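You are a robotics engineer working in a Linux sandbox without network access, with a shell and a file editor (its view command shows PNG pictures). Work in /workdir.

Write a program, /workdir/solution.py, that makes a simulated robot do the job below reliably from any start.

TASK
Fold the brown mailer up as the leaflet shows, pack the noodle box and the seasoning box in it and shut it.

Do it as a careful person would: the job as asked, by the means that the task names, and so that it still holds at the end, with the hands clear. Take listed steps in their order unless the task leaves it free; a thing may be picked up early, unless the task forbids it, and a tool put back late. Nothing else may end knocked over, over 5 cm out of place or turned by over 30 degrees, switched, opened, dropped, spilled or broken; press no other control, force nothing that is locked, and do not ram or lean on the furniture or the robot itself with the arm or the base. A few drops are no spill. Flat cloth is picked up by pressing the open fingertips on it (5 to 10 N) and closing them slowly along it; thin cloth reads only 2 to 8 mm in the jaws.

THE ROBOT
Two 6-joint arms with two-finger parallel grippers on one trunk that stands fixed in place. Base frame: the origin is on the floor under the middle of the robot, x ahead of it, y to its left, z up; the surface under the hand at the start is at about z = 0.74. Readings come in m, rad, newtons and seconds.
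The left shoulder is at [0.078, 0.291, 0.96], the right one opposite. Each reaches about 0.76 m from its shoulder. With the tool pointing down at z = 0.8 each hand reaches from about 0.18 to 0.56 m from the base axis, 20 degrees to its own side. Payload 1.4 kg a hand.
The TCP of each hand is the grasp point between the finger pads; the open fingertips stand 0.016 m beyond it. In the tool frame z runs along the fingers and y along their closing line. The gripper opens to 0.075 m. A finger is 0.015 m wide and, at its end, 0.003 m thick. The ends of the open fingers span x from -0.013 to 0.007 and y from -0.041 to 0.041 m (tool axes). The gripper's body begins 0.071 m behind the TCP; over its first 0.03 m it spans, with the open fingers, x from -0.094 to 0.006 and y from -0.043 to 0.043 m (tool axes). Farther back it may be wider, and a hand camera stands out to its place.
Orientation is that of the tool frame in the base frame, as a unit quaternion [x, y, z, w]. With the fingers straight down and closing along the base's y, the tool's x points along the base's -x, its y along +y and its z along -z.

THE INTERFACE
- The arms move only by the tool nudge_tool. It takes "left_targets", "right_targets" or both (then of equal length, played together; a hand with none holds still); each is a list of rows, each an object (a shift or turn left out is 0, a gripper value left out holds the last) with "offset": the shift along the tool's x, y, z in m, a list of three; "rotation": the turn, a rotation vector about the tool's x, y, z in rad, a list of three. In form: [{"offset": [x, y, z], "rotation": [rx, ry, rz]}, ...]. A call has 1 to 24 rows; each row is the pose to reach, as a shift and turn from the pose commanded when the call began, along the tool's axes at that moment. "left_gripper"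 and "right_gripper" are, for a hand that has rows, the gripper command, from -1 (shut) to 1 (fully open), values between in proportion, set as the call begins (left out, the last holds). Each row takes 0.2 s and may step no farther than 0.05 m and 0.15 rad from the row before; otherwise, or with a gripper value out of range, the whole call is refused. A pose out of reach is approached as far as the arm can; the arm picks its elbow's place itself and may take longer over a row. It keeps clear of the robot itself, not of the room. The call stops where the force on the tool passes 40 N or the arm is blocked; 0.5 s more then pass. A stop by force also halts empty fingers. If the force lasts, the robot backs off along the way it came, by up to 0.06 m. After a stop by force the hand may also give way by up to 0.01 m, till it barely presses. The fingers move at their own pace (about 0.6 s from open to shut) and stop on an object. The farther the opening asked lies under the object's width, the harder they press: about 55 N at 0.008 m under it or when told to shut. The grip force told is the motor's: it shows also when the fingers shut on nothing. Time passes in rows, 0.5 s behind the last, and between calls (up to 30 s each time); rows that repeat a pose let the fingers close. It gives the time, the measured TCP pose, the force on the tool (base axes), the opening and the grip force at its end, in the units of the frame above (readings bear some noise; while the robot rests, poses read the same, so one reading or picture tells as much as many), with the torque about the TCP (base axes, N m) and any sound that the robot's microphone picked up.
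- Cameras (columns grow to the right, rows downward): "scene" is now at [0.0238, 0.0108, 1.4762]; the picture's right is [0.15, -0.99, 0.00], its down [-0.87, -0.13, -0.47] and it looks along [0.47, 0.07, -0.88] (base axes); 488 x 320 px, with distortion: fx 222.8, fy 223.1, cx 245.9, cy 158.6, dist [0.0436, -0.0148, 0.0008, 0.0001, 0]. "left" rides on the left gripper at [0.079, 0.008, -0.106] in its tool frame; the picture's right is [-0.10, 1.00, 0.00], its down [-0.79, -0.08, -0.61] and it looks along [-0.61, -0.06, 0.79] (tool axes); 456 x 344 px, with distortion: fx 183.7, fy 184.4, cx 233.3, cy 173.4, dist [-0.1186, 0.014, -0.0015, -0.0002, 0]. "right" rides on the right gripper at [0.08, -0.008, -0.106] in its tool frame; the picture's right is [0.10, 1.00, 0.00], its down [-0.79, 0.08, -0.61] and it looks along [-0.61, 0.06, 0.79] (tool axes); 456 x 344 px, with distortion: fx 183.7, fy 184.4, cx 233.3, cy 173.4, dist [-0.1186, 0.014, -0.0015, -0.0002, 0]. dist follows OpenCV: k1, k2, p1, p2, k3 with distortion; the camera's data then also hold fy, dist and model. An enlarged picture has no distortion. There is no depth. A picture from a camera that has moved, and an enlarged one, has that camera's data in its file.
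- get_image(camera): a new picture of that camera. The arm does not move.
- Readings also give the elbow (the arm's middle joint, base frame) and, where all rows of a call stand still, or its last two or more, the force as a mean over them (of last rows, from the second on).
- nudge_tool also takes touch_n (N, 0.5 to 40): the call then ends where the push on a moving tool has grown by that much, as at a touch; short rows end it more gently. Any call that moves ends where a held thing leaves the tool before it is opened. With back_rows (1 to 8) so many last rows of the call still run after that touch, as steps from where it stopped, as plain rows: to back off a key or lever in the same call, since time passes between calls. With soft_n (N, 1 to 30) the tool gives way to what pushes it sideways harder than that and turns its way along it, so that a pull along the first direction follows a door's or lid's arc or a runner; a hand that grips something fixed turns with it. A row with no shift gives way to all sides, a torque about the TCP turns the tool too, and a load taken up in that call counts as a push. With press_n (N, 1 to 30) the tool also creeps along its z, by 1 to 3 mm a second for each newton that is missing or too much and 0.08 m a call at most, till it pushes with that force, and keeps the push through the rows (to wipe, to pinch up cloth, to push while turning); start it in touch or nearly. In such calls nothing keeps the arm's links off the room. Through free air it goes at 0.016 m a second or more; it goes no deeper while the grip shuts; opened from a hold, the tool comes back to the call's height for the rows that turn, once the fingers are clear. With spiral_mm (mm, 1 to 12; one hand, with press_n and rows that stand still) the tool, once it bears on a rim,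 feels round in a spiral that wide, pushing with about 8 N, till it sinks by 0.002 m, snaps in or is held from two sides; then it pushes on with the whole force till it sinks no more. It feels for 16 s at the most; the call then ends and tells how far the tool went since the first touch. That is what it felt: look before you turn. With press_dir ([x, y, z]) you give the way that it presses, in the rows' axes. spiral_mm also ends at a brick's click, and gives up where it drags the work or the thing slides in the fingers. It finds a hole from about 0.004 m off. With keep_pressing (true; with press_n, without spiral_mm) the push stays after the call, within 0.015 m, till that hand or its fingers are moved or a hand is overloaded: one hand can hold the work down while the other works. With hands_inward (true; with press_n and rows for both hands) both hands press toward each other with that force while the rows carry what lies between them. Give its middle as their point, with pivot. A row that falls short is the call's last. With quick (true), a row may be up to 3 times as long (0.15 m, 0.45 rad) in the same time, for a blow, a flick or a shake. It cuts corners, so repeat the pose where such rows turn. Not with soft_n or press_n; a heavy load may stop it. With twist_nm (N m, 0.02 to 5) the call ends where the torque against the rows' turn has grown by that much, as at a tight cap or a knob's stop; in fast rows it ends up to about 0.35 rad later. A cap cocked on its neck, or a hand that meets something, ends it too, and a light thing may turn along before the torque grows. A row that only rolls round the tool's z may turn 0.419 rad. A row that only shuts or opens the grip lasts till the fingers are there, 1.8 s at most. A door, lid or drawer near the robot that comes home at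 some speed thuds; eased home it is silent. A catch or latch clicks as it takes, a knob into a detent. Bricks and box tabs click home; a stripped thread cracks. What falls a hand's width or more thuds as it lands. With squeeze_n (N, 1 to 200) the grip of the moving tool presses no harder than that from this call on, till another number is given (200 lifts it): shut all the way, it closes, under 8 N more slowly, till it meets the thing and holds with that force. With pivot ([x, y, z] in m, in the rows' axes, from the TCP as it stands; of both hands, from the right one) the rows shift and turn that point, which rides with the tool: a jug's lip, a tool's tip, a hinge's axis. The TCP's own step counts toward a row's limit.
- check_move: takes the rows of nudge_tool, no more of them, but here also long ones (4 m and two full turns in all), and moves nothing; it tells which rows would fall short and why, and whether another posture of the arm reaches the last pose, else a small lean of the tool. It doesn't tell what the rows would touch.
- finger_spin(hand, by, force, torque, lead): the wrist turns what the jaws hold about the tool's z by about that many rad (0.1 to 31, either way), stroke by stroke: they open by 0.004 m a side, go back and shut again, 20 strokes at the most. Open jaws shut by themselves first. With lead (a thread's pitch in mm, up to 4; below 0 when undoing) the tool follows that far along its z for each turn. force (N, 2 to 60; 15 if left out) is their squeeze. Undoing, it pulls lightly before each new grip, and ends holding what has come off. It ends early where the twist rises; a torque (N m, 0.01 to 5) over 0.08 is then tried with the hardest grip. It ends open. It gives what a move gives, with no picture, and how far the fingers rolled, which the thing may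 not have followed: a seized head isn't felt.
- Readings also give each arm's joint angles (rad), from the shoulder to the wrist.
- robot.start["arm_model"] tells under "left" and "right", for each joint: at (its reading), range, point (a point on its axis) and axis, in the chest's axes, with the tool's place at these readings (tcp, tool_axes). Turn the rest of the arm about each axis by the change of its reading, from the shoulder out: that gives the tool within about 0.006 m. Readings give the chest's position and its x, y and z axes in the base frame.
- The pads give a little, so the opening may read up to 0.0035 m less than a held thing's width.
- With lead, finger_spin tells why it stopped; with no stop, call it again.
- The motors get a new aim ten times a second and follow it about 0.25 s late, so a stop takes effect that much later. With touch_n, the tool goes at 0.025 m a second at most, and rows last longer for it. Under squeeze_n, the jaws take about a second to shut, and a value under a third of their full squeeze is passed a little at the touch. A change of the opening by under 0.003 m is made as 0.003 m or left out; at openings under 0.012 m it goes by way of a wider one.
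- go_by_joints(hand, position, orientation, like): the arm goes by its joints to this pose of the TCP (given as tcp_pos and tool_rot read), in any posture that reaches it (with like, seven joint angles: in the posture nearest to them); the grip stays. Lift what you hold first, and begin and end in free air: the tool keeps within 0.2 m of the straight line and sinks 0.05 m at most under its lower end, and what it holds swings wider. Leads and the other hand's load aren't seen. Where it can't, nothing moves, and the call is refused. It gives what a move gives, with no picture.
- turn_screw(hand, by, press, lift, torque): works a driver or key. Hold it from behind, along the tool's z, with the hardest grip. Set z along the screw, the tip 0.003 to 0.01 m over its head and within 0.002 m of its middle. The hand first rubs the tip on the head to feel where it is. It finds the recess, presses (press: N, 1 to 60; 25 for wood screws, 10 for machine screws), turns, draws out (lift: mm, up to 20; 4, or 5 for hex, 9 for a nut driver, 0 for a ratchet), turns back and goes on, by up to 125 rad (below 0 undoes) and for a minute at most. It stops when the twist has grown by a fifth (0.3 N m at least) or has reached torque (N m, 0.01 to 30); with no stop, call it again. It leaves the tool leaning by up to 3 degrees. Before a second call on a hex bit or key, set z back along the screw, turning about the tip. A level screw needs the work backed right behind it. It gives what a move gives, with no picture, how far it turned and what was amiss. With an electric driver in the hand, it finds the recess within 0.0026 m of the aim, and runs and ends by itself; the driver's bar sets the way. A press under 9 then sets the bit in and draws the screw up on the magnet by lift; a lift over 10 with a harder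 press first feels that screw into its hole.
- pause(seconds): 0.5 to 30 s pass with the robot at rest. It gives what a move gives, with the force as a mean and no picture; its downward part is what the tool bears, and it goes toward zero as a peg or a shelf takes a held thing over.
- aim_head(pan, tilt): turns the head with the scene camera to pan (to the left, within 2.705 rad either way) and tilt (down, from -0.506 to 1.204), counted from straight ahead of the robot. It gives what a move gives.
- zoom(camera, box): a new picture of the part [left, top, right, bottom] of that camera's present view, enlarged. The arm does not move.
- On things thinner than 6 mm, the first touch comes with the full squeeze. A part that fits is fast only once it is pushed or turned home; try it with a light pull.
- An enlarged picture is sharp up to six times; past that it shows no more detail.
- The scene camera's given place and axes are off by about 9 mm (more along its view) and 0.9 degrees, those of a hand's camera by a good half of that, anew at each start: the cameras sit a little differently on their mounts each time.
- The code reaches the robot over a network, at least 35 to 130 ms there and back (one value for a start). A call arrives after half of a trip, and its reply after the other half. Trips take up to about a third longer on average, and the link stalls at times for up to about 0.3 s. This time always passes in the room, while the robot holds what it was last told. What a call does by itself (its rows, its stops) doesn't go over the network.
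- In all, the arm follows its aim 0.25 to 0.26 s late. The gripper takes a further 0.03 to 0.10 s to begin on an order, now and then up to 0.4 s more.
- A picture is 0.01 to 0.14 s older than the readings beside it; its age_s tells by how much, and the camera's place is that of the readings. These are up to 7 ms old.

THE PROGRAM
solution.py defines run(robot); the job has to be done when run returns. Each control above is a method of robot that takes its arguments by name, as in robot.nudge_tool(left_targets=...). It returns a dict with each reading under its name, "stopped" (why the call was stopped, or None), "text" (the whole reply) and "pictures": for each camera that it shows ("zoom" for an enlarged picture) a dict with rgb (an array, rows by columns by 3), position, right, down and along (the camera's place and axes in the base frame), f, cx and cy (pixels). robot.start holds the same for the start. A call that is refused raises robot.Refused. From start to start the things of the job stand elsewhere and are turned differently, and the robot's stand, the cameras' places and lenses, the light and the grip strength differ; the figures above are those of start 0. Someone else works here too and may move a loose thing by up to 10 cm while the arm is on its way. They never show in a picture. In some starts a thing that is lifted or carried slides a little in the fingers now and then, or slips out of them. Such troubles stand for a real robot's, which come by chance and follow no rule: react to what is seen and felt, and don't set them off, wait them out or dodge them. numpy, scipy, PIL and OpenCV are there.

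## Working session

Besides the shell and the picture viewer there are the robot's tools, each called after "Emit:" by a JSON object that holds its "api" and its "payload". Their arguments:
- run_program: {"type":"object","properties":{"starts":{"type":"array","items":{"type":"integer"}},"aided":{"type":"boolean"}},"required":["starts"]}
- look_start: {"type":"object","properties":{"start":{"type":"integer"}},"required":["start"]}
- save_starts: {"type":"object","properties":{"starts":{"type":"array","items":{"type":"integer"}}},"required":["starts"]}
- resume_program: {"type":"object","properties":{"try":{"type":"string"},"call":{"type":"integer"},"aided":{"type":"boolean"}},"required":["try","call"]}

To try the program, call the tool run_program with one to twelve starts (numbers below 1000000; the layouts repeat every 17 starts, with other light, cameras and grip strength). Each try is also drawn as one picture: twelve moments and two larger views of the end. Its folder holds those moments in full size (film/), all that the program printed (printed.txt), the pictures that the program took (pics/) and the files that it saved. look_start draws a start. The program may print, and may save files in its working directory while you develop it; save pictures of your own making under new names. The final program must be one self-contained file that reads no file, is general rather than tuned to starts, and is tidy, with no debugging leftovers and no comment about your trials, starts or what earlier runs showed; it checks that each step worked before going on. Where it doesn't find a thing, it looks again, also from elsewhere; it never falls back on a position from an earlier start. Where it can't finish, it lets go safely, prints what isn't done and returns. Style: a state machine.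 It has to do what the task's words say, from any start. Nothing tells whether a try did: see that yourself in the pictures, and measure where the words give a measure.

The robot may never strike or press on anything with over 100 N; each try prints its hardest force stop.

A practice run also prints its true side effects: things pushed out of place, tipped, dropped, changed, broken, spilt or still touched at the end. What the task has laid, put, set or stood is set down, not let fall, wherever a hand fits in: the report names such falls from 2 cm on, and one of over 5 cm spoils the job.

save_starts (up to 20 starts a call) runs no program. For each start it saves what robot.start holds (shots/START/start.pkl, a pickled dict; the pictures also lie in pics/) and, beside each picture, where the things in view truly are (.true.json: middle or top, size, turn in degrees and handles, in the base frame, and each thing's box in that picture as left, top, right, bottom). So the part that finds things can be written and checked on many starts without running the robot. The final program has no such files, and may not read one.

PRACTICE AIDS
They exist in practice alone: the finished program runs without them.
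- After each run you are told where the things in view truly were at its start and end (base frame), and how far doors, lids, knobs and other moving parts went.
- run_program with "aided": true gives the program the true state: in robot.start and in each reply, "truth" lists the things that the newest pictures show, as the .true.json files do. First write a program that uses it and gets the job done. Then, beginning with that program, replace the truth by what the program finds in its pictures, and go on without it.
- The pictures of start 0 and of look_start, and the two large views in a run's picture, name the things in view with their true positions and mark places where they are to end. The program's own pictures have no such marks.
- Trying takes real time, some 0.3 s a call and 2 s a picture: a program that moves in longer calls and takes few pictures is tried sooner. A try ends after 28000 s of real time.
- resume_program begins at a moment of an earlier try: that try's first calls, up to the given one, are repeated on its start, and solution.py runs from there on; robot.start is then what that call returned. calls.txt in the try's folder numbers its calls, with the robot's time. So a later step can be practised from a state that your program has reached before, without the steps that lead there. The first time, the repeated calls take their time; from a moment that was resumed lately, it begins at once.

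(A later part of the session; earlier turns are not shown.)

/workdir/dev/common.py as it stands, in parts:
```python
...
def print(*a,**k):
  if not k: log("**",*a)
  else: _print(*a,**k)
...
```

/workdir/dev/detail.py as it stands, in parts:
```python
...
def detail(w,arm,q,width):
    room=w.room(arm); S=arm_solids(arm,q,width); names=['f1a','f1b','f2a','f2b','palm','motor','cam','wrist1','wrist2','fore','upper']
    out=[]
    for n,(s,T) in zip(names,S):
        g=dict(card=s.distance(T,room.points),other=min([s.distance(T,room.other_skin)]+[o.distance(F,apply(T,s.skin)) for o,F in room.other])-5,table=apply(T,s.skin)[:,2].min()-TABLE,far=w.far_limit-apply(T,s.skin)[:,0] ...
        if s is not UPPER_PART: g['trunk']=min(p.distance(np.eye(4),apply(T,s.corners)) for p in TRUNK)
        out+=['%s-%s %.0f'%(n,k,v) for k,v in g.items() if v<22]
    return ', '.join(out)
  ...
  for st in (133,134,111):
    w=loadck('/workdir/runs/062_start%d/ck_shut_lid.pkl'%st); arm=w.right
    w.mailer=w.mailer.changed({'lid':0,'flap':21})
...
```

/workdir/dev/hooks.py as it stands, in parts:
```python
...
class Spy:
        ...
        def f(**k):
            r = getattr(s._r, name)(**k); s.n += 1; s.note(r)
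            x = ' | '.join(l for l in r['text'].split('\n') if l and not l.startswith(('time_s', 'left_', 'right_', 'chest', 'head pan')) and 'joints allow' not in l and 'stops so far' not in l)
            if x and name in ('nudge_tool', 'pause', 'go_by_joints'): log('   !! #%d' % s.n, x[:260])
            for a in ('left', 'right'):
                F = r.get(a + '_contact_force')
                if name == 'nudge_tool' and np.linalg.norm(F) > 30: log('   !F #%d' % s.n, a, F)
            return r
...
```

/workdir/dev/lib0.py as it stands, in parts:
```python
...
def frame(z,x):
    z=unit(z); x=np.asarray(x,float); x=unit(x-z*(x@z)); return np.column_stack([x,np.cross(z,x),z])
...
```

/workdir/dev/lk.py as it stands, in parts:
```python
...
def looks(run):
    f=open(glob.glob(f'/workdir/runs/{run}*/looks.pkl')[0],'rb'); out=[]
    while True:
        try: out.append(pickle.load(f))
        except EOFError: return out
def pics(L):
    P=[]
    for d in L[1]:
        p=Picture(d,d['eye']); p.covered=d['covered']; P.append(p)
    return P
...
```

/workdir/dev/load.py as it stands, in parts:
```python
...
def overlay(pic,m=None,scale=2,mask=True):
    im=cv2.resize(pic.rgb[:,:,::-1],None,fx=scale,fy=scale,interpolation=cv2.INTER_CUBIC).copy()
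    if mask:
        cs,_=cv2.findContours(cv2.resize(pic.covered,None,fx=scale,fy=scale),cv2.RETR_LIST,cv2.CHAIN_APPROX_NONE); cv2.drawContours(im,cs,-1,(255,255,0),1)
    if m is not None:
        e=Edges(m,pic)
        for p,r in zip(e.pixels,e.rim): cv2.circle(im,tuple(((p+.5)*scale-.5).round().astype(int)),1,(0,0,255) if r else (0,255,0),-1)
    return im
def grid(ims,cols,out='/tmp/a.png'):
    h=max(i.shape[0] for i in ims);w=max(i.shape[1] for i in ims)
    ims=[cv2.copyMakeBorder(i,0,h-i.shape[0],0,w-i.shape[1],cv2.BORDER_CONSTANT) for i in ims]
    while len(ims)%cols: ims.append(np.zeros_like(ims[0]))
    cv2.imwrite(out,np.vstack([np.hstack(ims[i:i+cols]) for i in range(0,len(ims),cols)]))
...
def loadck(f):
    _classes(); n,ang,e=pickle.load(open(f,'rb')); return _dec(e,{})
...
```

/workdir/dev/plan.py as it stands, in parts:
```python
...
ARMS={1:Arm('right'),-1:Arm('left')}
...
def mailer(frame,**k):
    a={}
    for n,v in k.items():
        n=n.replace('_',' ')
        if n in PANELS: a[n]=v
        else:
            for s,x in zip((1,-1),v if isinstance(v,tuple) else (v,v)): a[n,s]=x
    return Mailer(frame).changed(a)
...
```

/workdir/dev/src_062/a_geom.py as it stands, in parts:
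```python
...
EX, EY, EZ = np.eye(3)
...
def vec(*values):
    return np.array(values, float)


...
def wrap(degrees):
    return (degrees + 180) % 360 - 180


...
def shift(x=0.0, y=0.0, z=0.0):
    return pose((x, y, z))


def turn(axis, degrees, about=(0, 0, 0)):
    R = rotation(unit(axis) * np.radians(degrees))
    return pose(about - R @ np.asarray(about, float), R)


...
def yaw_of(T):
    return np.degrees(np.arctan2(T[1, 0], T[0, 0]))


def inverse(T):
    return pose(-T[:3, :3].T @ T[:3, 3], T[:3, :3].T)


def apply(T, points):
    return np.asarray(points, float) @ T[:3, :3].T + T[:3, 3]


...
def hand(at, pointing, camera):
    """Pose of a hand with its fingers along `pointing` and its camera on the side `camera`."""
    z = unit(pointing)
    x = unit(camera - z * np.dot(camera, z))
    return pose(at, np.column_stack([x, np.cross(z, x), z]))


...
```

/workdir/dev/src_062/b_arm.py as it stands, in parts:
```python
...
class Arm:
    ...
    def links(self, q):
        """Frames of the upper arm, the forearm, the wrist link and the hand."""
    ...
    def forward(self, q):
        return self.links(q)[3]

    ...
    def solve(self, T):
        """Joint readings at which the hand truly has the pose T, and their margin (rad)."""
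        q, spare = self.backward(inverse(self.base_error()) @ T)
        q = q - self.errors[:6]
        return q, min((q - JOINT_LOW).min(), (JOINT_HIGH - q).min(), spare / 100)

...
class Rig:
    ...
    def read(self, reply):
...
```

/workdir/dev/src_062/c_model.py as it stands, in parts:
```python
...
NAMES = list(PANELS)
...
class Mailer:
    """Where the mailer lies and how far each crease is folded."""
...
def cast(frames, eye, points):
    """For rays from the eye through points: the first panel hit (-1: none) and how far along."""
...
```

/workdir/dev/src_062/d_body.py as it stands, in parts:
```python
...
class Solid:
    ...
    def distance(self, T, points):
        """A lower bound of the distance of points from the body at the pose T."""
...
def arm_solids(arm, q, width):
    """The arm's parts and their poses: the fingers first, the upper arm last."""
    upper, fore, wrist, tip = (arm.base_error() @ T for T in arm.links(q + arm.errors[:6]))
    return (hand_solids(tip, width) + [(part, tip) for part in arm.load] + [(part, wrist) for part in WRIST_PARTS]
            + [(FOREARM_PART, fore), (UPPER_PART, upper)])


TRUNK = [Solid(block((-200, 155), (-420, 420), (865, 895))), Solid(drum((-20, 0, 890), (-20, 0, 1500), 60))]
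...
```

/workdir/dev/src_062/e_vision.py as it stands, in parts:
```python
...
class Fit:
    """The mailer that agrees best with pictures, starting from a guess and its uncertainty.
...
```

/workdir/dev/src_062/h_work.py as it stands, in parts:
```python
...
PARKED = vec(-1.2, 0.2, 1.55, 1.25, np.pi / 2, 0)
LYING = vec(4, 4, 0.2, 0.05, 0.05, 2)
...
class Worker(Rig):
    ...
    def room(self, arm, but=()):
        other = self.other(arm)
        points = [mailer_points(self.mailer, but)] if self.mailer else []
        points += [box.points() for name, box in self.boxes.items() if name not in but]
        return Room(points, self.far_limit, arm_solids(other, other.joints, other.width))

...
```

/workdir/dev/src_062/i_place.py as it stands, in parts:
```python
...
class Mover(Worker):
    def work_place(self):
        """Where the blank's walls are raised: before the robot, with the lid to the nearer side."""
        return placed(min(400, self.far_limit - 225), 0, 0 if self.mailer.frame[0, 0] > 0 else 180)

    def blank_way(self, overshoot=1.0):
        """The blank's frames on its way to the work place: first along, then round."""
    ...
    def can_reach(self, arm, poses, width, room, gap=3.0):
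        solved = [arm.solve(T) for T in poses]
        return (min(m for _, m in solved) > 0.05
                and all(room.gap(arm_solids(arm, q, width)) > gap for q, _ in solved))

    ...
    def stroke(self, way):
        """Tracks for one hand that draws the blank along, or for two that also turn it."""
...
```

View /tmp/a.png

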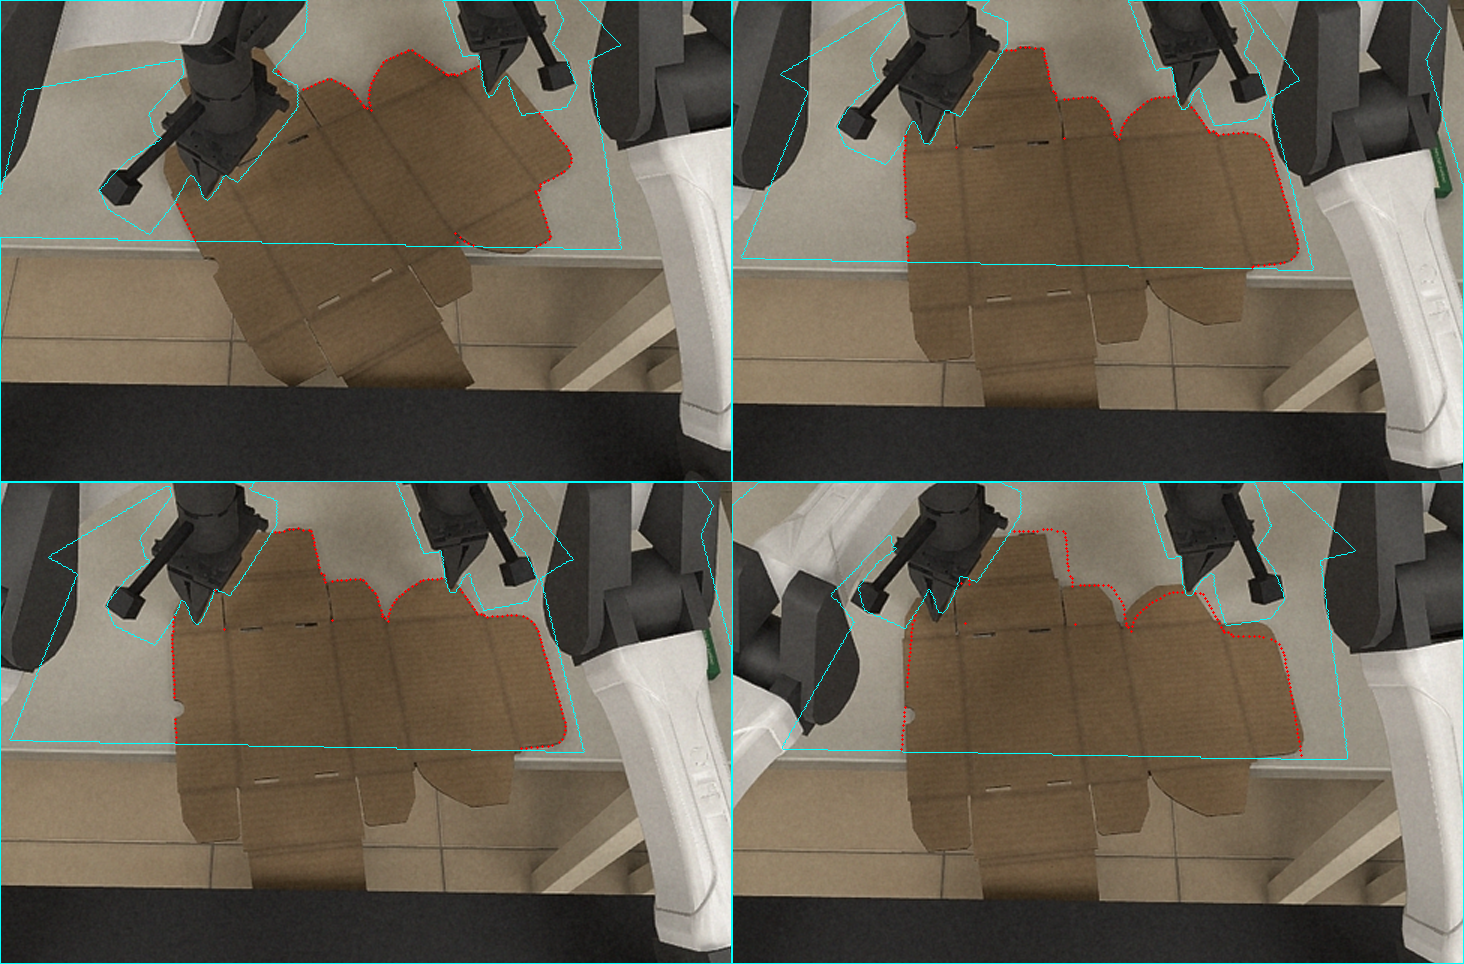

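```bash
cd /workdir; sed -n '119,126p' runs/062_start131/calls.txt | cut -c1-260; cat > /tmp/t2.py <<'E'
__name__='x'
exec(open('/workdir/dev/detail.py').read())
w=loadck('/workdir/runs/062_start131/ck_slide_blank1.pkl')
way=w.blank_way(1.25); print(len(way),[round(yaw_of(T),1) for T in way],w.mailer.frame[:3,3],w.work_place()[:3,3])
ways,r=w.stroke(way)
for a,P in ways.items():
    print(a.name,apply(inverse(w.mailer.frame),P[0][:3,3]),[ (T[:2,3].round(),round(a.solve(T)[1],2),round(a.solve(shift(z=45)@T)[1],2)) for T in P],np.degrees(a.solve(shift(z=45)@P[-1])[0]))
w=loadck('/workdir/runs/062_start122/ck_make_room1.pkl'); box=w.boxes['seasoning box']; print(box.frame[:3,3],yaw_of(box.frame))
arm=w.right; room=w.room(arm,but=[box.name])
for lean in (0,15,-15,30,-30,45,-45):
  for s in (1,-1):
    g=turn(EY, lean, (0, 0, 5)) @ hand(vec(0, 0, 5), -EZ, s * EX)
    q,m=arm.solve(box.frame@g)
    print(lean,s,'%.2f'%m,np.degrees(q).round(),w.can_reach(arm,[box.frame@g,shift(z=45)@box.frame@g],75,room,-3), w.can_reach(arm,[shift(z=12)@box.frame@g],60,room), detail(w,arm,q,75) if m>0 else '')
E
timeout 500 python3 /tmp/t2.py
```

```text
119 206.2 s nudge_tool
120 207.2 s nudge_tool
121 208.1 s nudge_tool
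122 209.1 s nudge_tool
123 210.6 s nudge_tool
124 211.9 s nudge_tool
125 212.8 s nudge_tool
126 213.5 s nudge_tool
3 [np.float64(-173.4), np.float64(-177.5), np.float64(178.4)] [390.76  -0.72 740.  ] [400.   0. 740.]
left [-90. -90.   3.] [(array([470.,  99.]), np.float64(0.43), np.float64(0.36)), (array([483.,  94.]), np.float64(0.29), np.float64(0.22)), (array([495.,  87.]), np.float64(0.15), np.float64(0.09))] [26.27 70.49 33.9  72.76 88.45 -3.82]
right [-105.  195.    3.] [(array([ 517., -182.]), np.float64(0.15), np.float64(0.1)), (array([ 510., -190.]), np.float64(0.25), np.float64(0.19)), (array([ 502., -198.]), np.float64(0.34), np.float64(0.28))] [11.99 61.39 51.45 65.93 86.84 -2.76]
[ 255.35 -330.13  740.  ] 168.73962919663037
0 1 0.58 [-10.  17. 141.  18.  91.   4.] True False f1a-card 14, f1a-table 5, f1b-card 14, f2a-card 13, f2a-table 5, f2b-card 13, cam-trunk 1
0 -1 -1.01 [  -9.    2.  162.   14.   91. -176.] False False 
15 1 0.31 [-10.   5. 157.   0.  91.   4.] True False f1a-card 14, f1a-table 3, f1b-card 14, f2a-card 13, f2a-table 3, f2b-card 13, cam-trunk 2
15 -1 -1.00 [  -8.   -3.  177.  -12.   91. -175.] False False 
-15 1 0.86 [-10.  31. 126.  36.  91.   3.] True True f1a-card 13, f1a-table 3, f1b-card 13, f1b-table 21, f2a-card 14, f2a-table 3, f2b-card 14, f2b-table 21
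-15 -1 -1.02 [ -10.   13.  146.   33.   90. -176.] False False 
30 1 0.04 [ -9.  -3. 173. -23.  92.   4.] False True f1a-card 13, f1a-table 2, f1b-card 13, f2a-card 13, f2a-table 2, f2b-card 13
30 -1 -0.98 [  -7.   94.  191. -138.   93. -174.] False False 
-30 1 0.63 [-10.  45. 110.  52.  90.   3.] True True f1a-card 13, f1a-table 1, f1b-card 13, f1b-table 10, f2a-card 13, f2a-table 1, f2b-card 13, f2b-table 10
-30 -1 -1.02 [ -10.   27.  130.   50.   90. -177.] False False 
45 1 -0.22 [ -8.  26. 188. -82.  93.   4.] False False 
45 -1 -2.36 [  -3. -223.  178. -182.   96. -172.] False False 
-45 1 0.34 [-10.  60.  94.  69.  90.   3.] True True f1a-card 13, f1a-table -1, f1b-card 13, f1b-table -3, f2a-card 13, f2a-table -1, f2b-card 13, f2b-table -3, palm-table -3, wrist1-table 20
-45 -1 -1.03 [ -10.   41.  115.   67.   90. -177.] False False 
```

```bash
cd /workdir; cat src/e_vision.py; python3 - <<'E'
import sys; sys.argv=['x']
__name__='x'
exec(open('/workdir/dev/lk.py').read())
ims=[]
for run,n in (('062_start112',652),('062_start111',588),('062_start112',651),('062_start106',652)):
  for L in looks(run):
    if L[0]==n:
        p=pics(L)[0]; m=Mailer(L[2],L[3]); f=Fit(m,[p],LYING,{}); ims.append(overlay(p,f.mailer,1.5))
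grid(ims,2)
E
```

```text
# ---------------------------------------------------------------- pictures

def reported_pose(data):
    return pose(1000 * np.asarray(data["position"]),
                Rotation.from_matrix(np.column_stack([data[k] for k in ("right", "down", "along")])).as_matrix())


class Picture:
    """A picture, the true pose of its camera and the pixels that the robot itself covers."""

    def __init__(self, data, eye, solids=()):
        self.rgb, self.eye = np.asarray(data["rgb"]), eye
        self.focus = vec(data["f"], data.get("fy", data["f"]))
        self.centre = vec(data["cx"], data["cy"])
        self.lens = np.asarray(data.get("dist", np.zeros(5)), float)
        self.size = vec(*self.rgb.shape[1::-1])
        self.colour = np.log(cv2.GaussianBlur(self.rgb.astype(np.float32), (0, 0), 0.7) + 4)
        self.tint = self.colour[..., 0] - self.colour[..., 2]
        self.light = self.colour.mean(2)
        grain = cv2.GaussianBlur(abs(self.light - cv2.GaussianBlur(self.light, (0, 0), 1.2)), (0, 0), 1.3)
        self.flutes = grain / (0.018 + 2 * np.median(grain))
        self.covered = np.zeros(self.tint.shape, np.uint8)
        for solid, T in solids:
            local = apply(inverse(eye) @ T, solid.skin)
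            local = local[np.linalg.norm(local, axis=1) < 2.3 * local[:, 2]]
            if len(local) > 2 and solid.distance(T, eye[None, :3, 3]) > 10:
                hull = cv2.convexHull(self.project(apply(eye, local))[0].round().astype(np.int32))
                cv2.fillConvexPoly(self.covered, hull, 1)

    def project(self, points):
        """Pixels of points, and which of them lie in the picture."""
        local = apply(inverse(self.eye), np.atleast_2d(points))
        x, y = (local[:, :2] / np.maximum(local[:, 2:], 1e-3)).clip(-2.1, 2.1).T
        k1, k2, p1, p2, k3 = self.lens
        r = x * x + y * y
        g = 1 + r * (k1 + r * (k2 + r * k3))
        bent = np.column_stack([x * g + 2 * p1 * x * y + p2 * (r + 2 * x * x),
                                y * g + 2 * p2 * x * y + p1 * (r + 2 * y * y)])
        pixels = self.centre + self.focus * bent
        return pixels, (r < 4) & (local[:, 2] > 15) & ((pixels > 3) & (pixels < self.size - 4)).all(1)

    def rays(self, pixels):
        matrix = np.array([[self.focus[0], 0, self.centre[0]], [0, self.focus[1], self.centre[1]], [0, 0, 1]])
        flat = cv2.undistortPointsIter(np.asarray(pixels, float).reshape(-1, 1, 2), matrix, self.lens, None, None,
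                                       (cv2.TERM_CRITERIA_COUNT, 20, 0))[:, 0]
        return unit(np.insert(flat, 2, 1, 1)) @ self.eye[:3, :3].T

    def on_level(self, pixels, height):
        rays = self.rays(pixels)
        return self.eye[:3, 3] + rays * ((height - self.eye[2, 3]) / rays[:, 2:])

    @staticmethod
    def values(layer, pixels):
        return map_coordinates(layer, [pixels[..., 1], pixels[..., 0]], order=1, mode="nearest")


class Edges:
    """The mailer's edges that a picture should show: its rim, and cut edges as dark lines before the card."""

    def __init__(self, mailer, picture):
        frames, eye = mailer.frames(), picture.eye[:3, 3]
        owner = np.concatenate([np.full(len(p.points), i) for i, p in enumerate(PANELS.values())])
        points = np.vstack([apply(frames[n], p.points) for n, p in PANELS.items()])
        outward = np.vstack([p.normals @ frames[n][:3, :3].T for n, p in PANELS.items()])
        faces = np.array([frames[n][:3, 2] for n in NAMES])
        pixels, shown = picture.project(points)
        shown[shown] = picture.values(picture.covered, pixels[shown]) == 0
        owner, points, outward, cut = owner[shown], points[shown], outward[shown], CUT[shown]
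        face, view = faces[owner], unit(points - eye)
        across = np.cross(np.cross(face, outward), view)
        steep = np.linalg.norm(across, axis=1) > 0.25
        across = unit(across + 1e-9) * np.where((across * outward).sum(1) < 0, -1, 1)[:, None]
        in_front = cast(frames, eye, points)[1] > 1 - 5 / np.linalg.norm(points - eye, axis=1)
        self.rim = cast(frames, eye, points + 3.5 * across)[0] < 0
        keep = steep & in_front & (self.rim | (cut & ((outward * view).sum(1) < -0.5)))
        points = points + face * (self.rim * np.tanh(4 * (face * across).sum(1)))[:, None]
        self.owner, self.points, self.rim, across = owner[keep], points[keep], self.rim[keep], across[keep]
        self.pixels = picture.project(self.points)[0]
        along = picture.project(self.points + np.cross(across, view[keep]))[0] - self.pixels
        self.normals = unit(along[:, ::-1] * (1, -1) + 1e-9)
        slopes = np.stack([picture.project(self.points + axis)[0] - self.pixels for axis in np.eye(3)], 1)
        self.slopes = (slopes * self.normals[:, None]).sum(2)
        flip = np.where((self.slopes * across).sum(1) < 0, -1, 1)[:, None]
        self.normals, self.slopes = self.normals * flip, self.slopes * flip
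        self.picture, self.frames = picture, frames

    def jacobian(self, hinges):
        """How far each edge moves outward (px) with the mailer's twist and with its hinges (rad)."""
        base = self.frames["base"]
        columns = [self.slopes @ base[:3, :3], np.cross(self.points - base[:3, 3], self.slopes) @ base[:3, :3]]
        for hinge in hinges:
            panel, T = PANELS[hinge], self.frames[hinge]
            moves = np.array([hangs_on(name, hinge) for name in NAMES])[self.owner]
            lever = np.cross(self.points - apply(T, panel.pivot), self.slopes) @ (T[:3, :3] @ panel.axis)
            columns.append((lever * moves)[:, None])
        return np.hstack(columns)

    def search(self, reach):
        """The offset (px) of the picture's best edge within reach of each, and whether there is one."""
        span = np.ceil(reach.max(initial=1))
        steps = np.arange(-span - 2.5, span + 2.6, 0.5)
        pixels = self.pixels[:, None] + self.normals[:, None] * steps[:, None]
        tint, light = (self.picture.values(layer, pixels) for layer in (self.picture.tint, self.picture.light))
        tint, light = ((v[:, :-8] + v[:, 2:-6] - v[:, 6:-2] - v[:, 8:]) / 2 for v in (tint, light))
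        steps = steps[4:-4]
        flutes = self.picture.values(self.picture.flutes, pixels[:, 4:-4])
        strength = np.where(self.rim[:, None], tint * (light < 0.3) / 0.22, flutes * (abs(tint) < 0.3))
        best = (strength * (1 - 0.4 * (steps / reach[:, None]) ** 2).clip(0) * (abs(steps) <= reach[:, None])).argmax(1)
        best = best.clip(1, len(steps) - 2)
        a, b, c = (strength[np.arange(len(best)), best + k] for k in (-1, 0, 1))
        offset = steps[best] + 0.25 * ((c - a) / np.maximum(2 * b - a - c, 1e-6)).clip(-2, 2)
        return offset, (b > 1) & (np.minimum(a, c) > 0.4)


class Fit:
    """The mailer that agrees best with pictures, starting from a guess and its uncertainty.

    `spread` is that of the mailer's twist (mm, degrees), `loose` that of the hinges to be fitted.
    """

    def __init__(self, guess, pictures, spread, loose=None):
        loose = loose or {}
        hinges = list(loose)
        sigma = np.r_[spread[:3], np.radians(spread[3:]), np.radians([loose[h] for h in hinges])]
        x = np.zeros(len(sigma))
        for share in (2.5, 1.8, 1.2, 0.8, 0.5, 0.3, 0.15, 0.0, 0.0):
            mailer = self.moved(guess, hinges, x)
            rows, offsets, scales, weights, owners, rims, found = [], [], [], [], [], [], []
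            for picture in pictures:
                edges = Edges(mailer, picture)
                J = edges.jacobian(hinges)
                grain = np.maximum(1.0, 0.9 * np.linalg.norm(edges.slopes, axis=1))
                reach = np.minimum(2.5 * grain + share * np.linalg.norm(J * sigma, axis=1), 60)
                offset, seen = edges.search(reach)
                for store, value in ((rows, J / grain[:, None]), (offsets, offset / grain), (found, seen),
                                     (scales, reach / grain / 4), (weights, np.where(edges.rim, 1, 0.6)),
                                     (owners, edges.owner), (rims, edges.rim)):
                    store.append(value)
            J, offset, scale, weight, owner, rim, seen = map(
                np.concatenate, (rows, offsets, scales, weights, owners, rims, found))
            step = np.zeros(len(x))
            for k in range(6):
                miss = (offset - J @ step) / (scale * (2 if k < 2 else 1))
                w = seen * weight / (1 + miss ** 2) / (1 + 4 * scale ** 2)
                self.information = (J.T * w) @ J
                step = np.linalg.solve(self.information + np.diag(sigma ** -2), J.T @ (w * offset) - x / sigma ** 2)
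            x = x + step
        self.mailer = self.moved(guess, hinges, x)
        agrees = seen & (abs(offset - J @ step) < 1.3)
        self.count = int((agrees & rim).sum())
        self.shown = int(rim.sum())
        self.share = self.count / max(self.shown, 1)
        self.score = np.where(agrees, np.where(rim, 1, 1.5), -0.5).sum()

    @staticmethod
    def moved(guess, hinges, x):
        angles = {h: guess.angles[h] + d for h, d in zip(hinges, np.degrees(x[6:]))}
        return guess.changed(angles, guess.frame @ twist(x[:6]))
```

View /tmp/a.png

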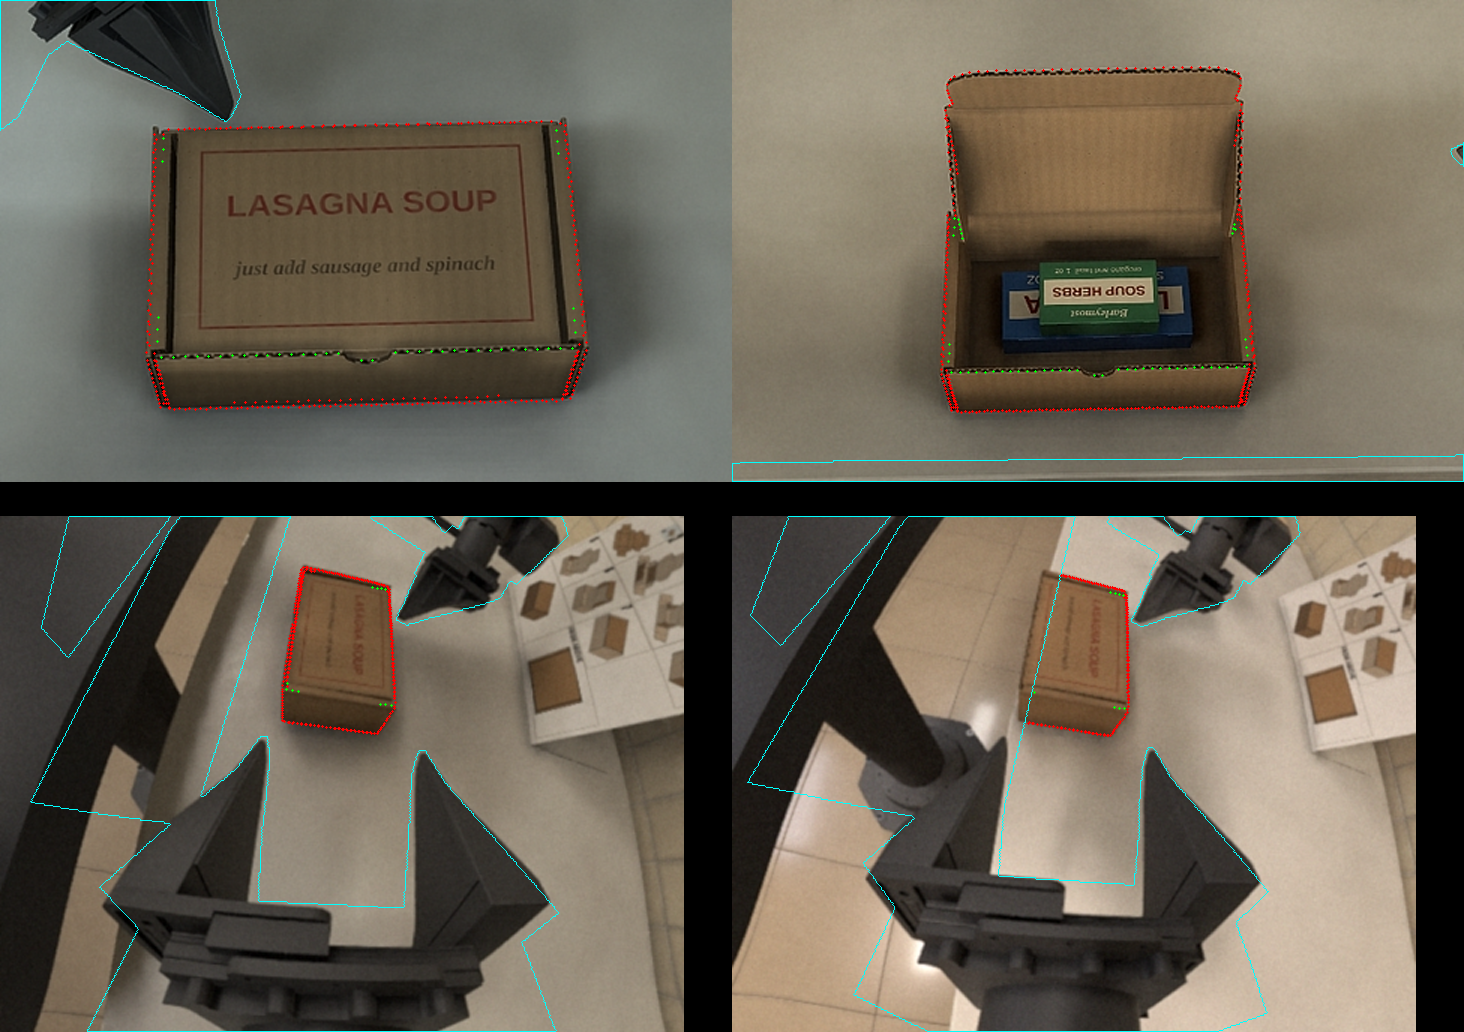

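```bash
cd /workdir; cat > /tmp/t3.py <<'E'
import sys; sys.argv=['x']
__name__='x'
exec(open('/workdir/dev/lk.py').read())
import inspect
src=open('/workdir/src/e_vision.py').read(); src=src[src.index('class Edges'):src.index('class Fit')]
old="self.rim = cast(frames, eye, points + 3.5 * across)[0] < 0"
V={'old':old,'two':"self.rim = np.all([cast(frames, eye, points + d * across)[0] < 0 for d in (1.2, 3.5)], axis=0)",
 'layers':"self.rim = (cast(frames, eye, points + 3.5 * across)[0] < 0) & np.array([not (isinstance(n,tuple) and (n[0]=='inner' or 'ear' in n[0]) and mailer.angles['outer',n[1]]>85 and mailer.angles['inner',n[1]]>85) for n in NAMES])[owner]"}
Ls=[]
for st in (111,112,118,130,133,134,106):
    A=[L for L in looks('062_start%d'%st) if L[4]!='side' and L[7] and L[3]['outer',-1]>85]
    Ls+=[(st,L) for L in A[1::5]]
res={}
for k,v in V.items():
    exec(src.replace(old,v),globals()); out=[]
    for st,L in Ls:
        ang={**L[3],**{h:a for h,a in L[6].items() if h in ('lid','flap') or 'wing' in h[0]}}
        f=Fit(Mailer(L[2],ang),pics(L),LYING,{})
        g=Fit(Mailer(shift(22,-20)@L[2],ang),pics(L),LYING,{})
        out.append((f.share,f.shown,*(f.mailer.frame[:2,3]-1000*np.array(L[7]['centre'][:2])),wrap(yaw_of(f.mailer.frame)-L[7]['yaw']),g.share))
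    res[k]=np.array(out)
for i,(st,L) in enumerate(Ls): print(st,L[0],'lid%3.0f w%3.0f'%(L[3]['lid'],L[3]['wing',-1]),*['| %.2f %3d %5.1f %5.1f %4.1f (%.2f)'%tuple(res[k][i]) for k in V])
E
timeout 550 python3 /tmp/t3.py
```

```text
111 476 lid -2 w  0 | 0.62 348  -7.2   1.7  0.8 (0.05) | 0.71 306  -7.2   1.7  0.7 (0.01) | 0.65 329  -7.2   1.7  0.8 (0.04)
111 511 lid -0 w  1 | 0.64 195  -7.7   1.2  0.6 (0.07) | 0.83 144  -7.7   1.5  0.6 (0.01) | 0.71 171  -7.7   1.4  0.6 (0.01)
111 547 lid -0 w  1 | 0.61 227  -8.2   0.2  1.3 (0.35) | 0.72 194  -8.1   0.5  1.2 (0.11) | 0.66 215  -8.2   0.4  1.2 (0.35)
111 578 lid -0 w 90 | 0.63 235  -7.4   2.8  0.5 (0.20) | 0.76 201  -7.4   2.6  0.5 (0.22) | 0.67 223  -7.4   2.7  0.5 (0.21)
111 652 lid 85 w 95 | 0.66 315  -8.4   1.5  0.3 (0.22) | 0.79 266  -8.4   1.5  0.3 (0.26) | 0.72 292  -8.4   1.6  0.3 (0.23)
112 484 lid  1 w -1 | 0.62 362   7.5  -5.9 -0.2 (0.04) | 0.73 306   7.5  -6.0 -0.2 (0.02) | 0.68 333   7.5  -6.0 -0.2 (0.03)
112 517 lid  0 w  1 | 0.69 192   7.4  -6.3 -0.4 (0.08) | 0.92 142   7.5  -6.1 -0.4 (0.00) | 0.78 168   7.4  -6.3 -0.4 (0.05)
112 551 lid  0 w  1 | 0.68 227   7.9  -6.8  0.0 (0.21) | 0.80 194   7.9  -6.5 -0.0 (0.04) | 0.71 214   7.9  -6.7  0.0 (0.04)
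112 580 lid  1 w 90 | 0.60 231   7.3  -5.0 -0.7 (0.00) | 0.72 196   7.3  -5.3 -0.6 (0.00) | 0.64 219   7.3  -5.2 -0.6 (0.01)
112 652 lid 85 w 95 | 0.68 316   6.2  -5.9  0.0 (0.11) | 0.81 266   6.3  -5.8 -0.0 (0.04) | 0.74 292   6.3  -5.9  0.0 (0.04)
118 569 lid -2 w  1 | 0.43 366   3.0   9.5 -0.4 (0.01) | 0.44 317   3.0   9.3 -0.4 (0.01) | 0.43 335   3.0   9.5 -0.5 (0.01)
118 604 lid -0 w  1 | 0.62 192   2.3   6.1 -0.5 (0.05) | 0.84 142   2.3   6.2 -0.5 (0.00) | 0.71 168   2.3   6.1 -0.5 (0.04)
118 638 lid -0 w  1 | 0.60 209   2.4   4.8  0.4 (0.30) | 0.69 179   2.4   5.1  0.3 (0.35) | 0.63 197   2.4   4.9  0.3 (0.32)
118 669 lid  1 w 90 | 0.56 232   3.3   7.3 -0.3 (0.05) | 0.67 197   3.3   7.0 -0.3 (0.06) | 0.59 220   3.3   7.1 -0.3 (0.05)
118 743 lid 85 w 94 | 0.66 315   2.6   6.6 -0.1 (0.19) | 0.77 266   2.6   5.0  0.0 (0.20) | 0.68 292   2.6   6.3 -0.1 (0.19)
130 443 lid -2 w -0 | 0.67 358  -0.8   6.1  1.1 (0.07) | 0.80 308  -0.8   6.0  1.1 (0.07) | 0.72 335  -0.8   6.1  1.1 (0.06)
130 478 lid -0 w  1 | 0.67 186  -1.1   5.4  0.9 (0.20) | 0.90 135  -1.1   5.4  0.9 (0.18) | 0.77 162  -1.1   5.4  0.9 (0.14)
130 512 lid -0 w  1 | 0.59 225  -1.4   5.3  0.5 (0.30) | 0.70 193  -1.4   5.6  0.5 (0.07) | 0.63 213  -1.4   5.4  0.5 (0.32)
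130 545 lid  0 w 90 | 0.64 230  -0.4   6.9  0.2 (0.10) | 0.73 196  -0.3   6.6  0.3 (0.09) | 0.67 218  -0.3   6.8  0.3 (0.09)
130 620 lid 91 w 90 | 0.71 316  -2.2   5.2  1.0 (0.09) | 0.83 266  -2.2   5.2  1.0 (0.12) | 0.76 292  -2.2   5.3  1.0 (0.10)
133 449 lid -2 w  0 | 0.73 346  -6.1  -5.8 -0.3 (0.06) | 0.82 308  -6.1  -5.7 -0.3 (0.03) | 0.77 329  -6.1  -5.8 -0.3 (0.05)
133 483 lid -1 w  1 | 0.69 191  -7.1  -5.9 -1.5 (0.07) | 0.90 141  -7.1  -5.8 -1.5 (0.00) | 0.78 167  -7.1  -5.9 -1.5 (0.05)
133 517 lid -1 w  1 | 0.65 202  -6.9  -6.0 -0.3 (0.22) | 0.77 168  -6.9  -5.7 -0.3 (0.15) | 0.69 189  -6.9  -5.8 -0.3 (0.14)
133 549 lid  1 w 90 | 0.60 230  -6.6  -4.7 -0.9 (0.00) | 0.71 195  -6.5  -5.0 -0.8 (0.01) | 0.63 219  -6.5  -4.9 -0.8 (0.00)
133 568 lid -0 w 92 | 0.66 337  -6.8  -5.8 -0.7 (0.19) | 0.80 274  -6.8  -5.7 -0.7 (0.02) | 0.71 314  -6.8  -5.8 -0.7 (0.21)
133 583 lid-11 w 92 | 0.67 338  -6.5  -5.7 -0.7 (0.38) | 0.81 274  -6.5  -5.7 -0.7 (0.00) | 0.72 314  -6.5  -5.7 -0.7 (0.26)
134 492 lid  0 w  1 | 0.77 356  14.5   5.4  0.6 (0.05) | 0.89 307  14.5   5.4  0.6 (0.03) | 0.82 333  14.5   5.4  0.6 (0.04)
134 526 lid -0 w  1 | 0.66 179  14.4   5.6  0.1 (0.11) | 0.91 129  14.4   5.6  0.1 (0.00) | 0.75 155  14.4   5.6  0.1 (0.04)
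134 563 lid -0 w  1 | 0.60 224  14.6   5.1  0.7 (0.29) | 0.73 190  14.6   5.4  0.7 (0.01) | 0.65 212  14.6   5.3  0.7 (0.06)
134 594 lid  1 w 90 | 0.60 219  14.3   6.5  0.1 (0.01) | 0.72 188  14.4   6.2  0.2 (0.01) | 0.65 208  14.4   6.3  0.2 (0.00)
134 613 lid  2 w 90 | 0.57 336  14.3   6.1  0.4 (0.25) | 0.69 271  14.3   6.0  0.4 (0.04) | 0.61 313  14.3   6.0  0.4 (0.03)
134 628 lid -8 w 91 | 0.61 336  14.3   5.9  0.4 (0.61) | 0.75 271  14.4   5.8  0.4 (0.00) | 0.66 312  14.4   5.9  0.4 (0.48)
106 476 lid -1 w  1 | 0.67 344   3.0   0.4  0.6 (0.07) | 0.76 307   3.0   0.5  0.5 (0.02) | 0.72 327   3.0   0.4  0.5 (0.04)
106 513 lid -1 w  1 | 0.65 187   3.0   1.0  0.1 (0.09) | 0.91 137   3.1   1.2  0.1 (0.00) | 0.75 163   3.1   1.1  0.1 (0.05)
106 548 lid -0 w  1 | 0.62 229   3.7   0.4  0.0 (0.07) | 0.73 197   3.8   0.7 -0.0 (0.01) | 0.64 217   3.7   0.5 -0.0 (0.05)
106 577 lid  1 w 90 | 0.58 231   2.9   1.7  0.4 (0.30) | 0.68 200   2.9   1.4  0.4 (0.37) | 0.61 219   2.9   1.6  0.4 (0.32)
106 653 lid 83 w 95 | 0.66 217   2.0   0.4  0.2 (0.13) | 0.77 181   2.0   0.5  0.2 (0.06) | 0.73 199   2.0   0.4  0.2 (0.05)
106 688 lid 83 w 95 | 0.66 201   1.9   1.1  0.3 (0.17) | 0.74 175   1.9   1.2  0.3 (0.01) | 0.69 188   1.9   1.1  0.3 (0.00)
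106 719 lid 82 w 96 | 0.69 195   2.4   0.3  0.3 (0.01) | 0.76 174   2.4   0.3  0.3 (0.01) | 0.73 184   2.4   0.3  0.3 (0.01)
```

```bash
cd /workdir; grep -h -A1 "robot's body" runs/062_start{112,124,130,134}/log.txt | grep short | grep -v '!!' | cut -c1-900 | sed 's/\.0//g; s/, / /g'; grep -h calibrated runs/062_start133/log.txt; ls runs/062_start133/pics | head -8
```

```text
short [('right' array([  6.  -26.5 140.1  45.5  53.8  -3.7]) [[25 15 132 11 46 -54] [27 10 130 16 47 -51] [30 4 128 22 49 -49] [32 -1 126 28 50 -46] [34 -7 124 34 51 -44] [37 -12 122 40 52 -41] [33 -14 124 41 52 -37] [30 -15 126 42 52 -33] [27 -17 128 42 52 -29] [23 -19 130 43 52 -24] [20 -20 132 43 53 -20] [16 -22 134 44 53 -16] [13 -23 136 45 53 -12] [10 -25 138 45 53 -8] [6 -26 140 46 53 -4] [3 -28 142 47 53 1] [-0 -30 144 47 53 5] [-4 -31 146 48 53 9] [-9 -28 141 50 56 8] [-14 -24 137 52 59 7] [-20 -20 132 54 63
short [('left' array([  4.8 -28.6 139.3  49.1  49.3 -17.5]) [[25 13 134 7 46 -54] [25 6 132 15 46 -54] [25 0 131 23 46 -54] [26 -6 129 31 46 -53] [26 -12 127 39 46 -53] [26 -19 125 47 46 -53] [23 -20 127 47 47 -48] [21 -21 129 47 47 -43] [18 -23 131 48 48 -39] [15 -24 133 48 48 -34] [12 -25 135 49 48 -29] [9 -26 136 49 49 -25] [6 -28 138 49 49 -20] [3 -29 140 50 49 -15] [0 -30 142 50 50 -11] [-3 -32 144 50 50 -6] [-6 -33 146 51 50 -1] [-9 -34 148 51 51 3] [-14 -30 143 53 54 3] [-19 -27 138 55 57 3] [-24 -23 133 56 6
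short [('left' array([  6.8 -30.1 139.8  47.9  49.1 -18.2]) [[26 11 136 5 46 -55] [27 5 134 13 46 -54] [27 -2 132 21 46 -54] [28 -8 130 29 46 -53] [28 -15 128 37 47 -53] [28 -21 127 45 47 -52] [25 -22 128 46 47 -48] [22 -23 130 46 47 -43] [19 -25 132 47 48 -38] [16 -26 134 47 48 -34] [13 -27 136 48 48 -29] [10 -28 137 48 49 -25] [7 -29 139 48 49 -20] [4 -31 141 49 49 -15] [1 -32 143 49 50 -11] [-2 -33 145 50 50 -6] [-5 -34 146 50 50 -1] [-8 -35 148 51 51 3] [-13 -32 143 52 54 3] [-18 -28 138 54 57 3] [-23 -24 133 56,
short [('left' array([  9.4 -28.  139.2  47.9  51.9 -14.8]) [[27 14 135 7 49 -49] [27 7 133 15 49 -48] [28 1 132 23 49 -47] [28 -6 130 31 49 -47] [29 -12 128 38 49 -46] [29 -19 127 46 50 -46] [26 -20 128 47 50 -41] [23 -21 130 47 50 -37] [20 -22 132 47 50 -33] [17 -24 134 48 50 -28] [14 -25 136 48 51 -24] [11 -26 138 49 51 -20] [8 -28 139 49 51 -15] [5 -29 141 49 51 -11] [2 -30 143 50 52 -6] [-1 -32 145 50 52 -2] [-4 -33 147 51 52 2] [-7 -34 148 51 52 7] [-12 -30 143 53 55 6] [-17 -27 138 54 58 6] [-23 -23 133 56 62
short [('right' array([  6.6 -25.5 138.9  47.4  53.5 -10. ]) [[24 16 131 17 47 -61] [26 9 128 24 48 -58] [29 3 126 31 49 -54] [32 -4 124 38 50 -51] [34 -11 122 45 51 -48] [31 -13 124 45 52 -43] [28 -14 126 46 52 -39] [24 -16 128 46 52 -35] [21 -18 130 46 52 -30] [18 -19 132 47 52 -26] [15 -21 134 47 52 -21] [11 -23 136 48 52 -17] [8 -24 138 48 53 -12] [5 -26 140 49 53 -8] [2 -27 142 49 53 -3] [-2 -29 144 50 53 1] [-5 -31 146 50 53 6] [-10 -27 141 52 56 5] [-15 -24 136 54 59 5] [-21 -20 132 56 62 4] [-26 -17 127 57 6
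calibrated 11 table 230.0 -540.0 745.0 615.0
calibrated 19 table 230.0 -540.0 745.0 615.0
000_left.json
000_left.png
000_right.json
000_right.png
000_scene.json
000_scene.png
008_scene.json
008_scene.png
```

```bash
cd /workdir; cat > /tmp/t2.py <<'E'
__name__='x'
exec(open('/workdir/dev/detail.py').read())
a=ARMS[1]
names=['f1a','f1b','f2a','f2b','palm','motor','cam','wrist1','wrist2','fore']
for q in ([25,15,132,11,46,-54],[20,-20,132,43,53,-20],[16,-22,134,44,53,-16],[13,-23,136,45,53,-12],[6,-26,140,46,53,-4],[-4,-31,146,48,53,9],[12,-25,135,49,48,-29],[9,-26,136,49,49,-25],[6,-28,138,49,49,-20],[-10,17,141,18,91,4],[-10,5,157,0,91,4],np.degrees(PARKED)):
    S=arm_solids(a,np.radians(q),26); U,F=S[-1]
    print(q,a.forward(np.radians(q))[:3,3].round(),'elbow',a.links(np.radians(q))[1][:3,3].round(),' '.join('%s %.0f/%.0f'%(n,U.distance(F,apply(T,s.skin)),min(p.distance(np.eye(4),apply(T,s.skin)) for p in TRUNK)) for n,(s,T) in zip(names,S[:-2]) if n in ('f1a','f2a','cam','palm','wrist1')))
E
python3 /tmp/t2.py; python3 - <<'E'
import cv2
a=cv2.imread('/workdir/runs/062_start133/pics/008_scene.png'); cv2.imwrite('/tmp/a.png',cv2.resize(a,None,fx=1.6,fy=1.6))
E
```

```text
[25, 15, 132, 11, 46, -54] [320. -67. 819.] elbow [ 140. -263. 1215.] f1a 218/147 f2a 237/178 palm 127/77 cam 151/143 wrist1 96/91
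[20, -20, 132, 43, 53, -20] [ 251. -127.  947.] elbow [  -6. -324. 1208.] f1a 138/50 f2a 151/81 palm 59/40 cam 41/47 wrist1 91/41
[16, -22, 134, 44, 53, -16] [ 248. -142.  944.] elbow [ -16. -322. 1205.] f1a 132/57 f2a 144/88 palm 55/40 cam 33/46 wrist1 86/40
[13, -23, 136, 45, 53, -12] [ 242. -153.  938.] elbow [ -21. -319. 1203.] f1a 127/61 f2a 137/86 palm 51/40 cam 21/43 wrist1 82/40
[6, -26, 140, 46, 53, -4] [ 235. -174.  929.] elbow [ -35. -310. 1197.] f1a 120/62 f2a 127/74 palm 47/40 cam 3/41 wrist1 73/41
[-4, -31, 146, 48, 53, 9] [ 221. -196.  918.] elbow [ -56. -292. 1186.] f1a 111/53 f2a 112/52 palm 42/40 cam -14/40 wrist1 61/41
[12, -25, 135, 49, 48, -29] [ 237. -154.  949.] elbow [ -30. -319. 1199.] f1a 117/48 f2a 134/79 palm 42/40 cam 23/57 wrist1 83/41
[9, -26, 136, 49, 49, -25] [ 239. -165.  947.] elbow [ -35. -315. 1197.] f1a 116/58 f2a 131/85 palm 41/40 cam 15/59 wrist1 80/40
[6, -28, 138, 49, 49, -20] [ 235. -173.  944.] elbow [ -43. -311. 1193.] f1a 113/62 f2a 126/79 palm 40/40 cam 4/54 wrist1 76/40
[-10, 17, 141, 18, 91, 4] [ 275. -338.  749.] elbow [ 156. -317. 1212.] f1a 204/116 f2a 203/40 palm 119/41 cam 69/12 wrist1 77/40
[-10, 5, 157, 0, 91, 4] [ 270. -337.  751.] elbow [ 102. -307. 1223.] f1a 218/105 f2a 217/97 palm 126/41 cam 99/3 wrist1 46/40
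[-68.75  11.46  88.81  71.62  90.     0.  ] [ 175. -595.  974.] elbow [  86. -368. 1219.] f1a 125/171 f2a 125/173 palm 92/177 cam 41/91 wrist1 158/258
```

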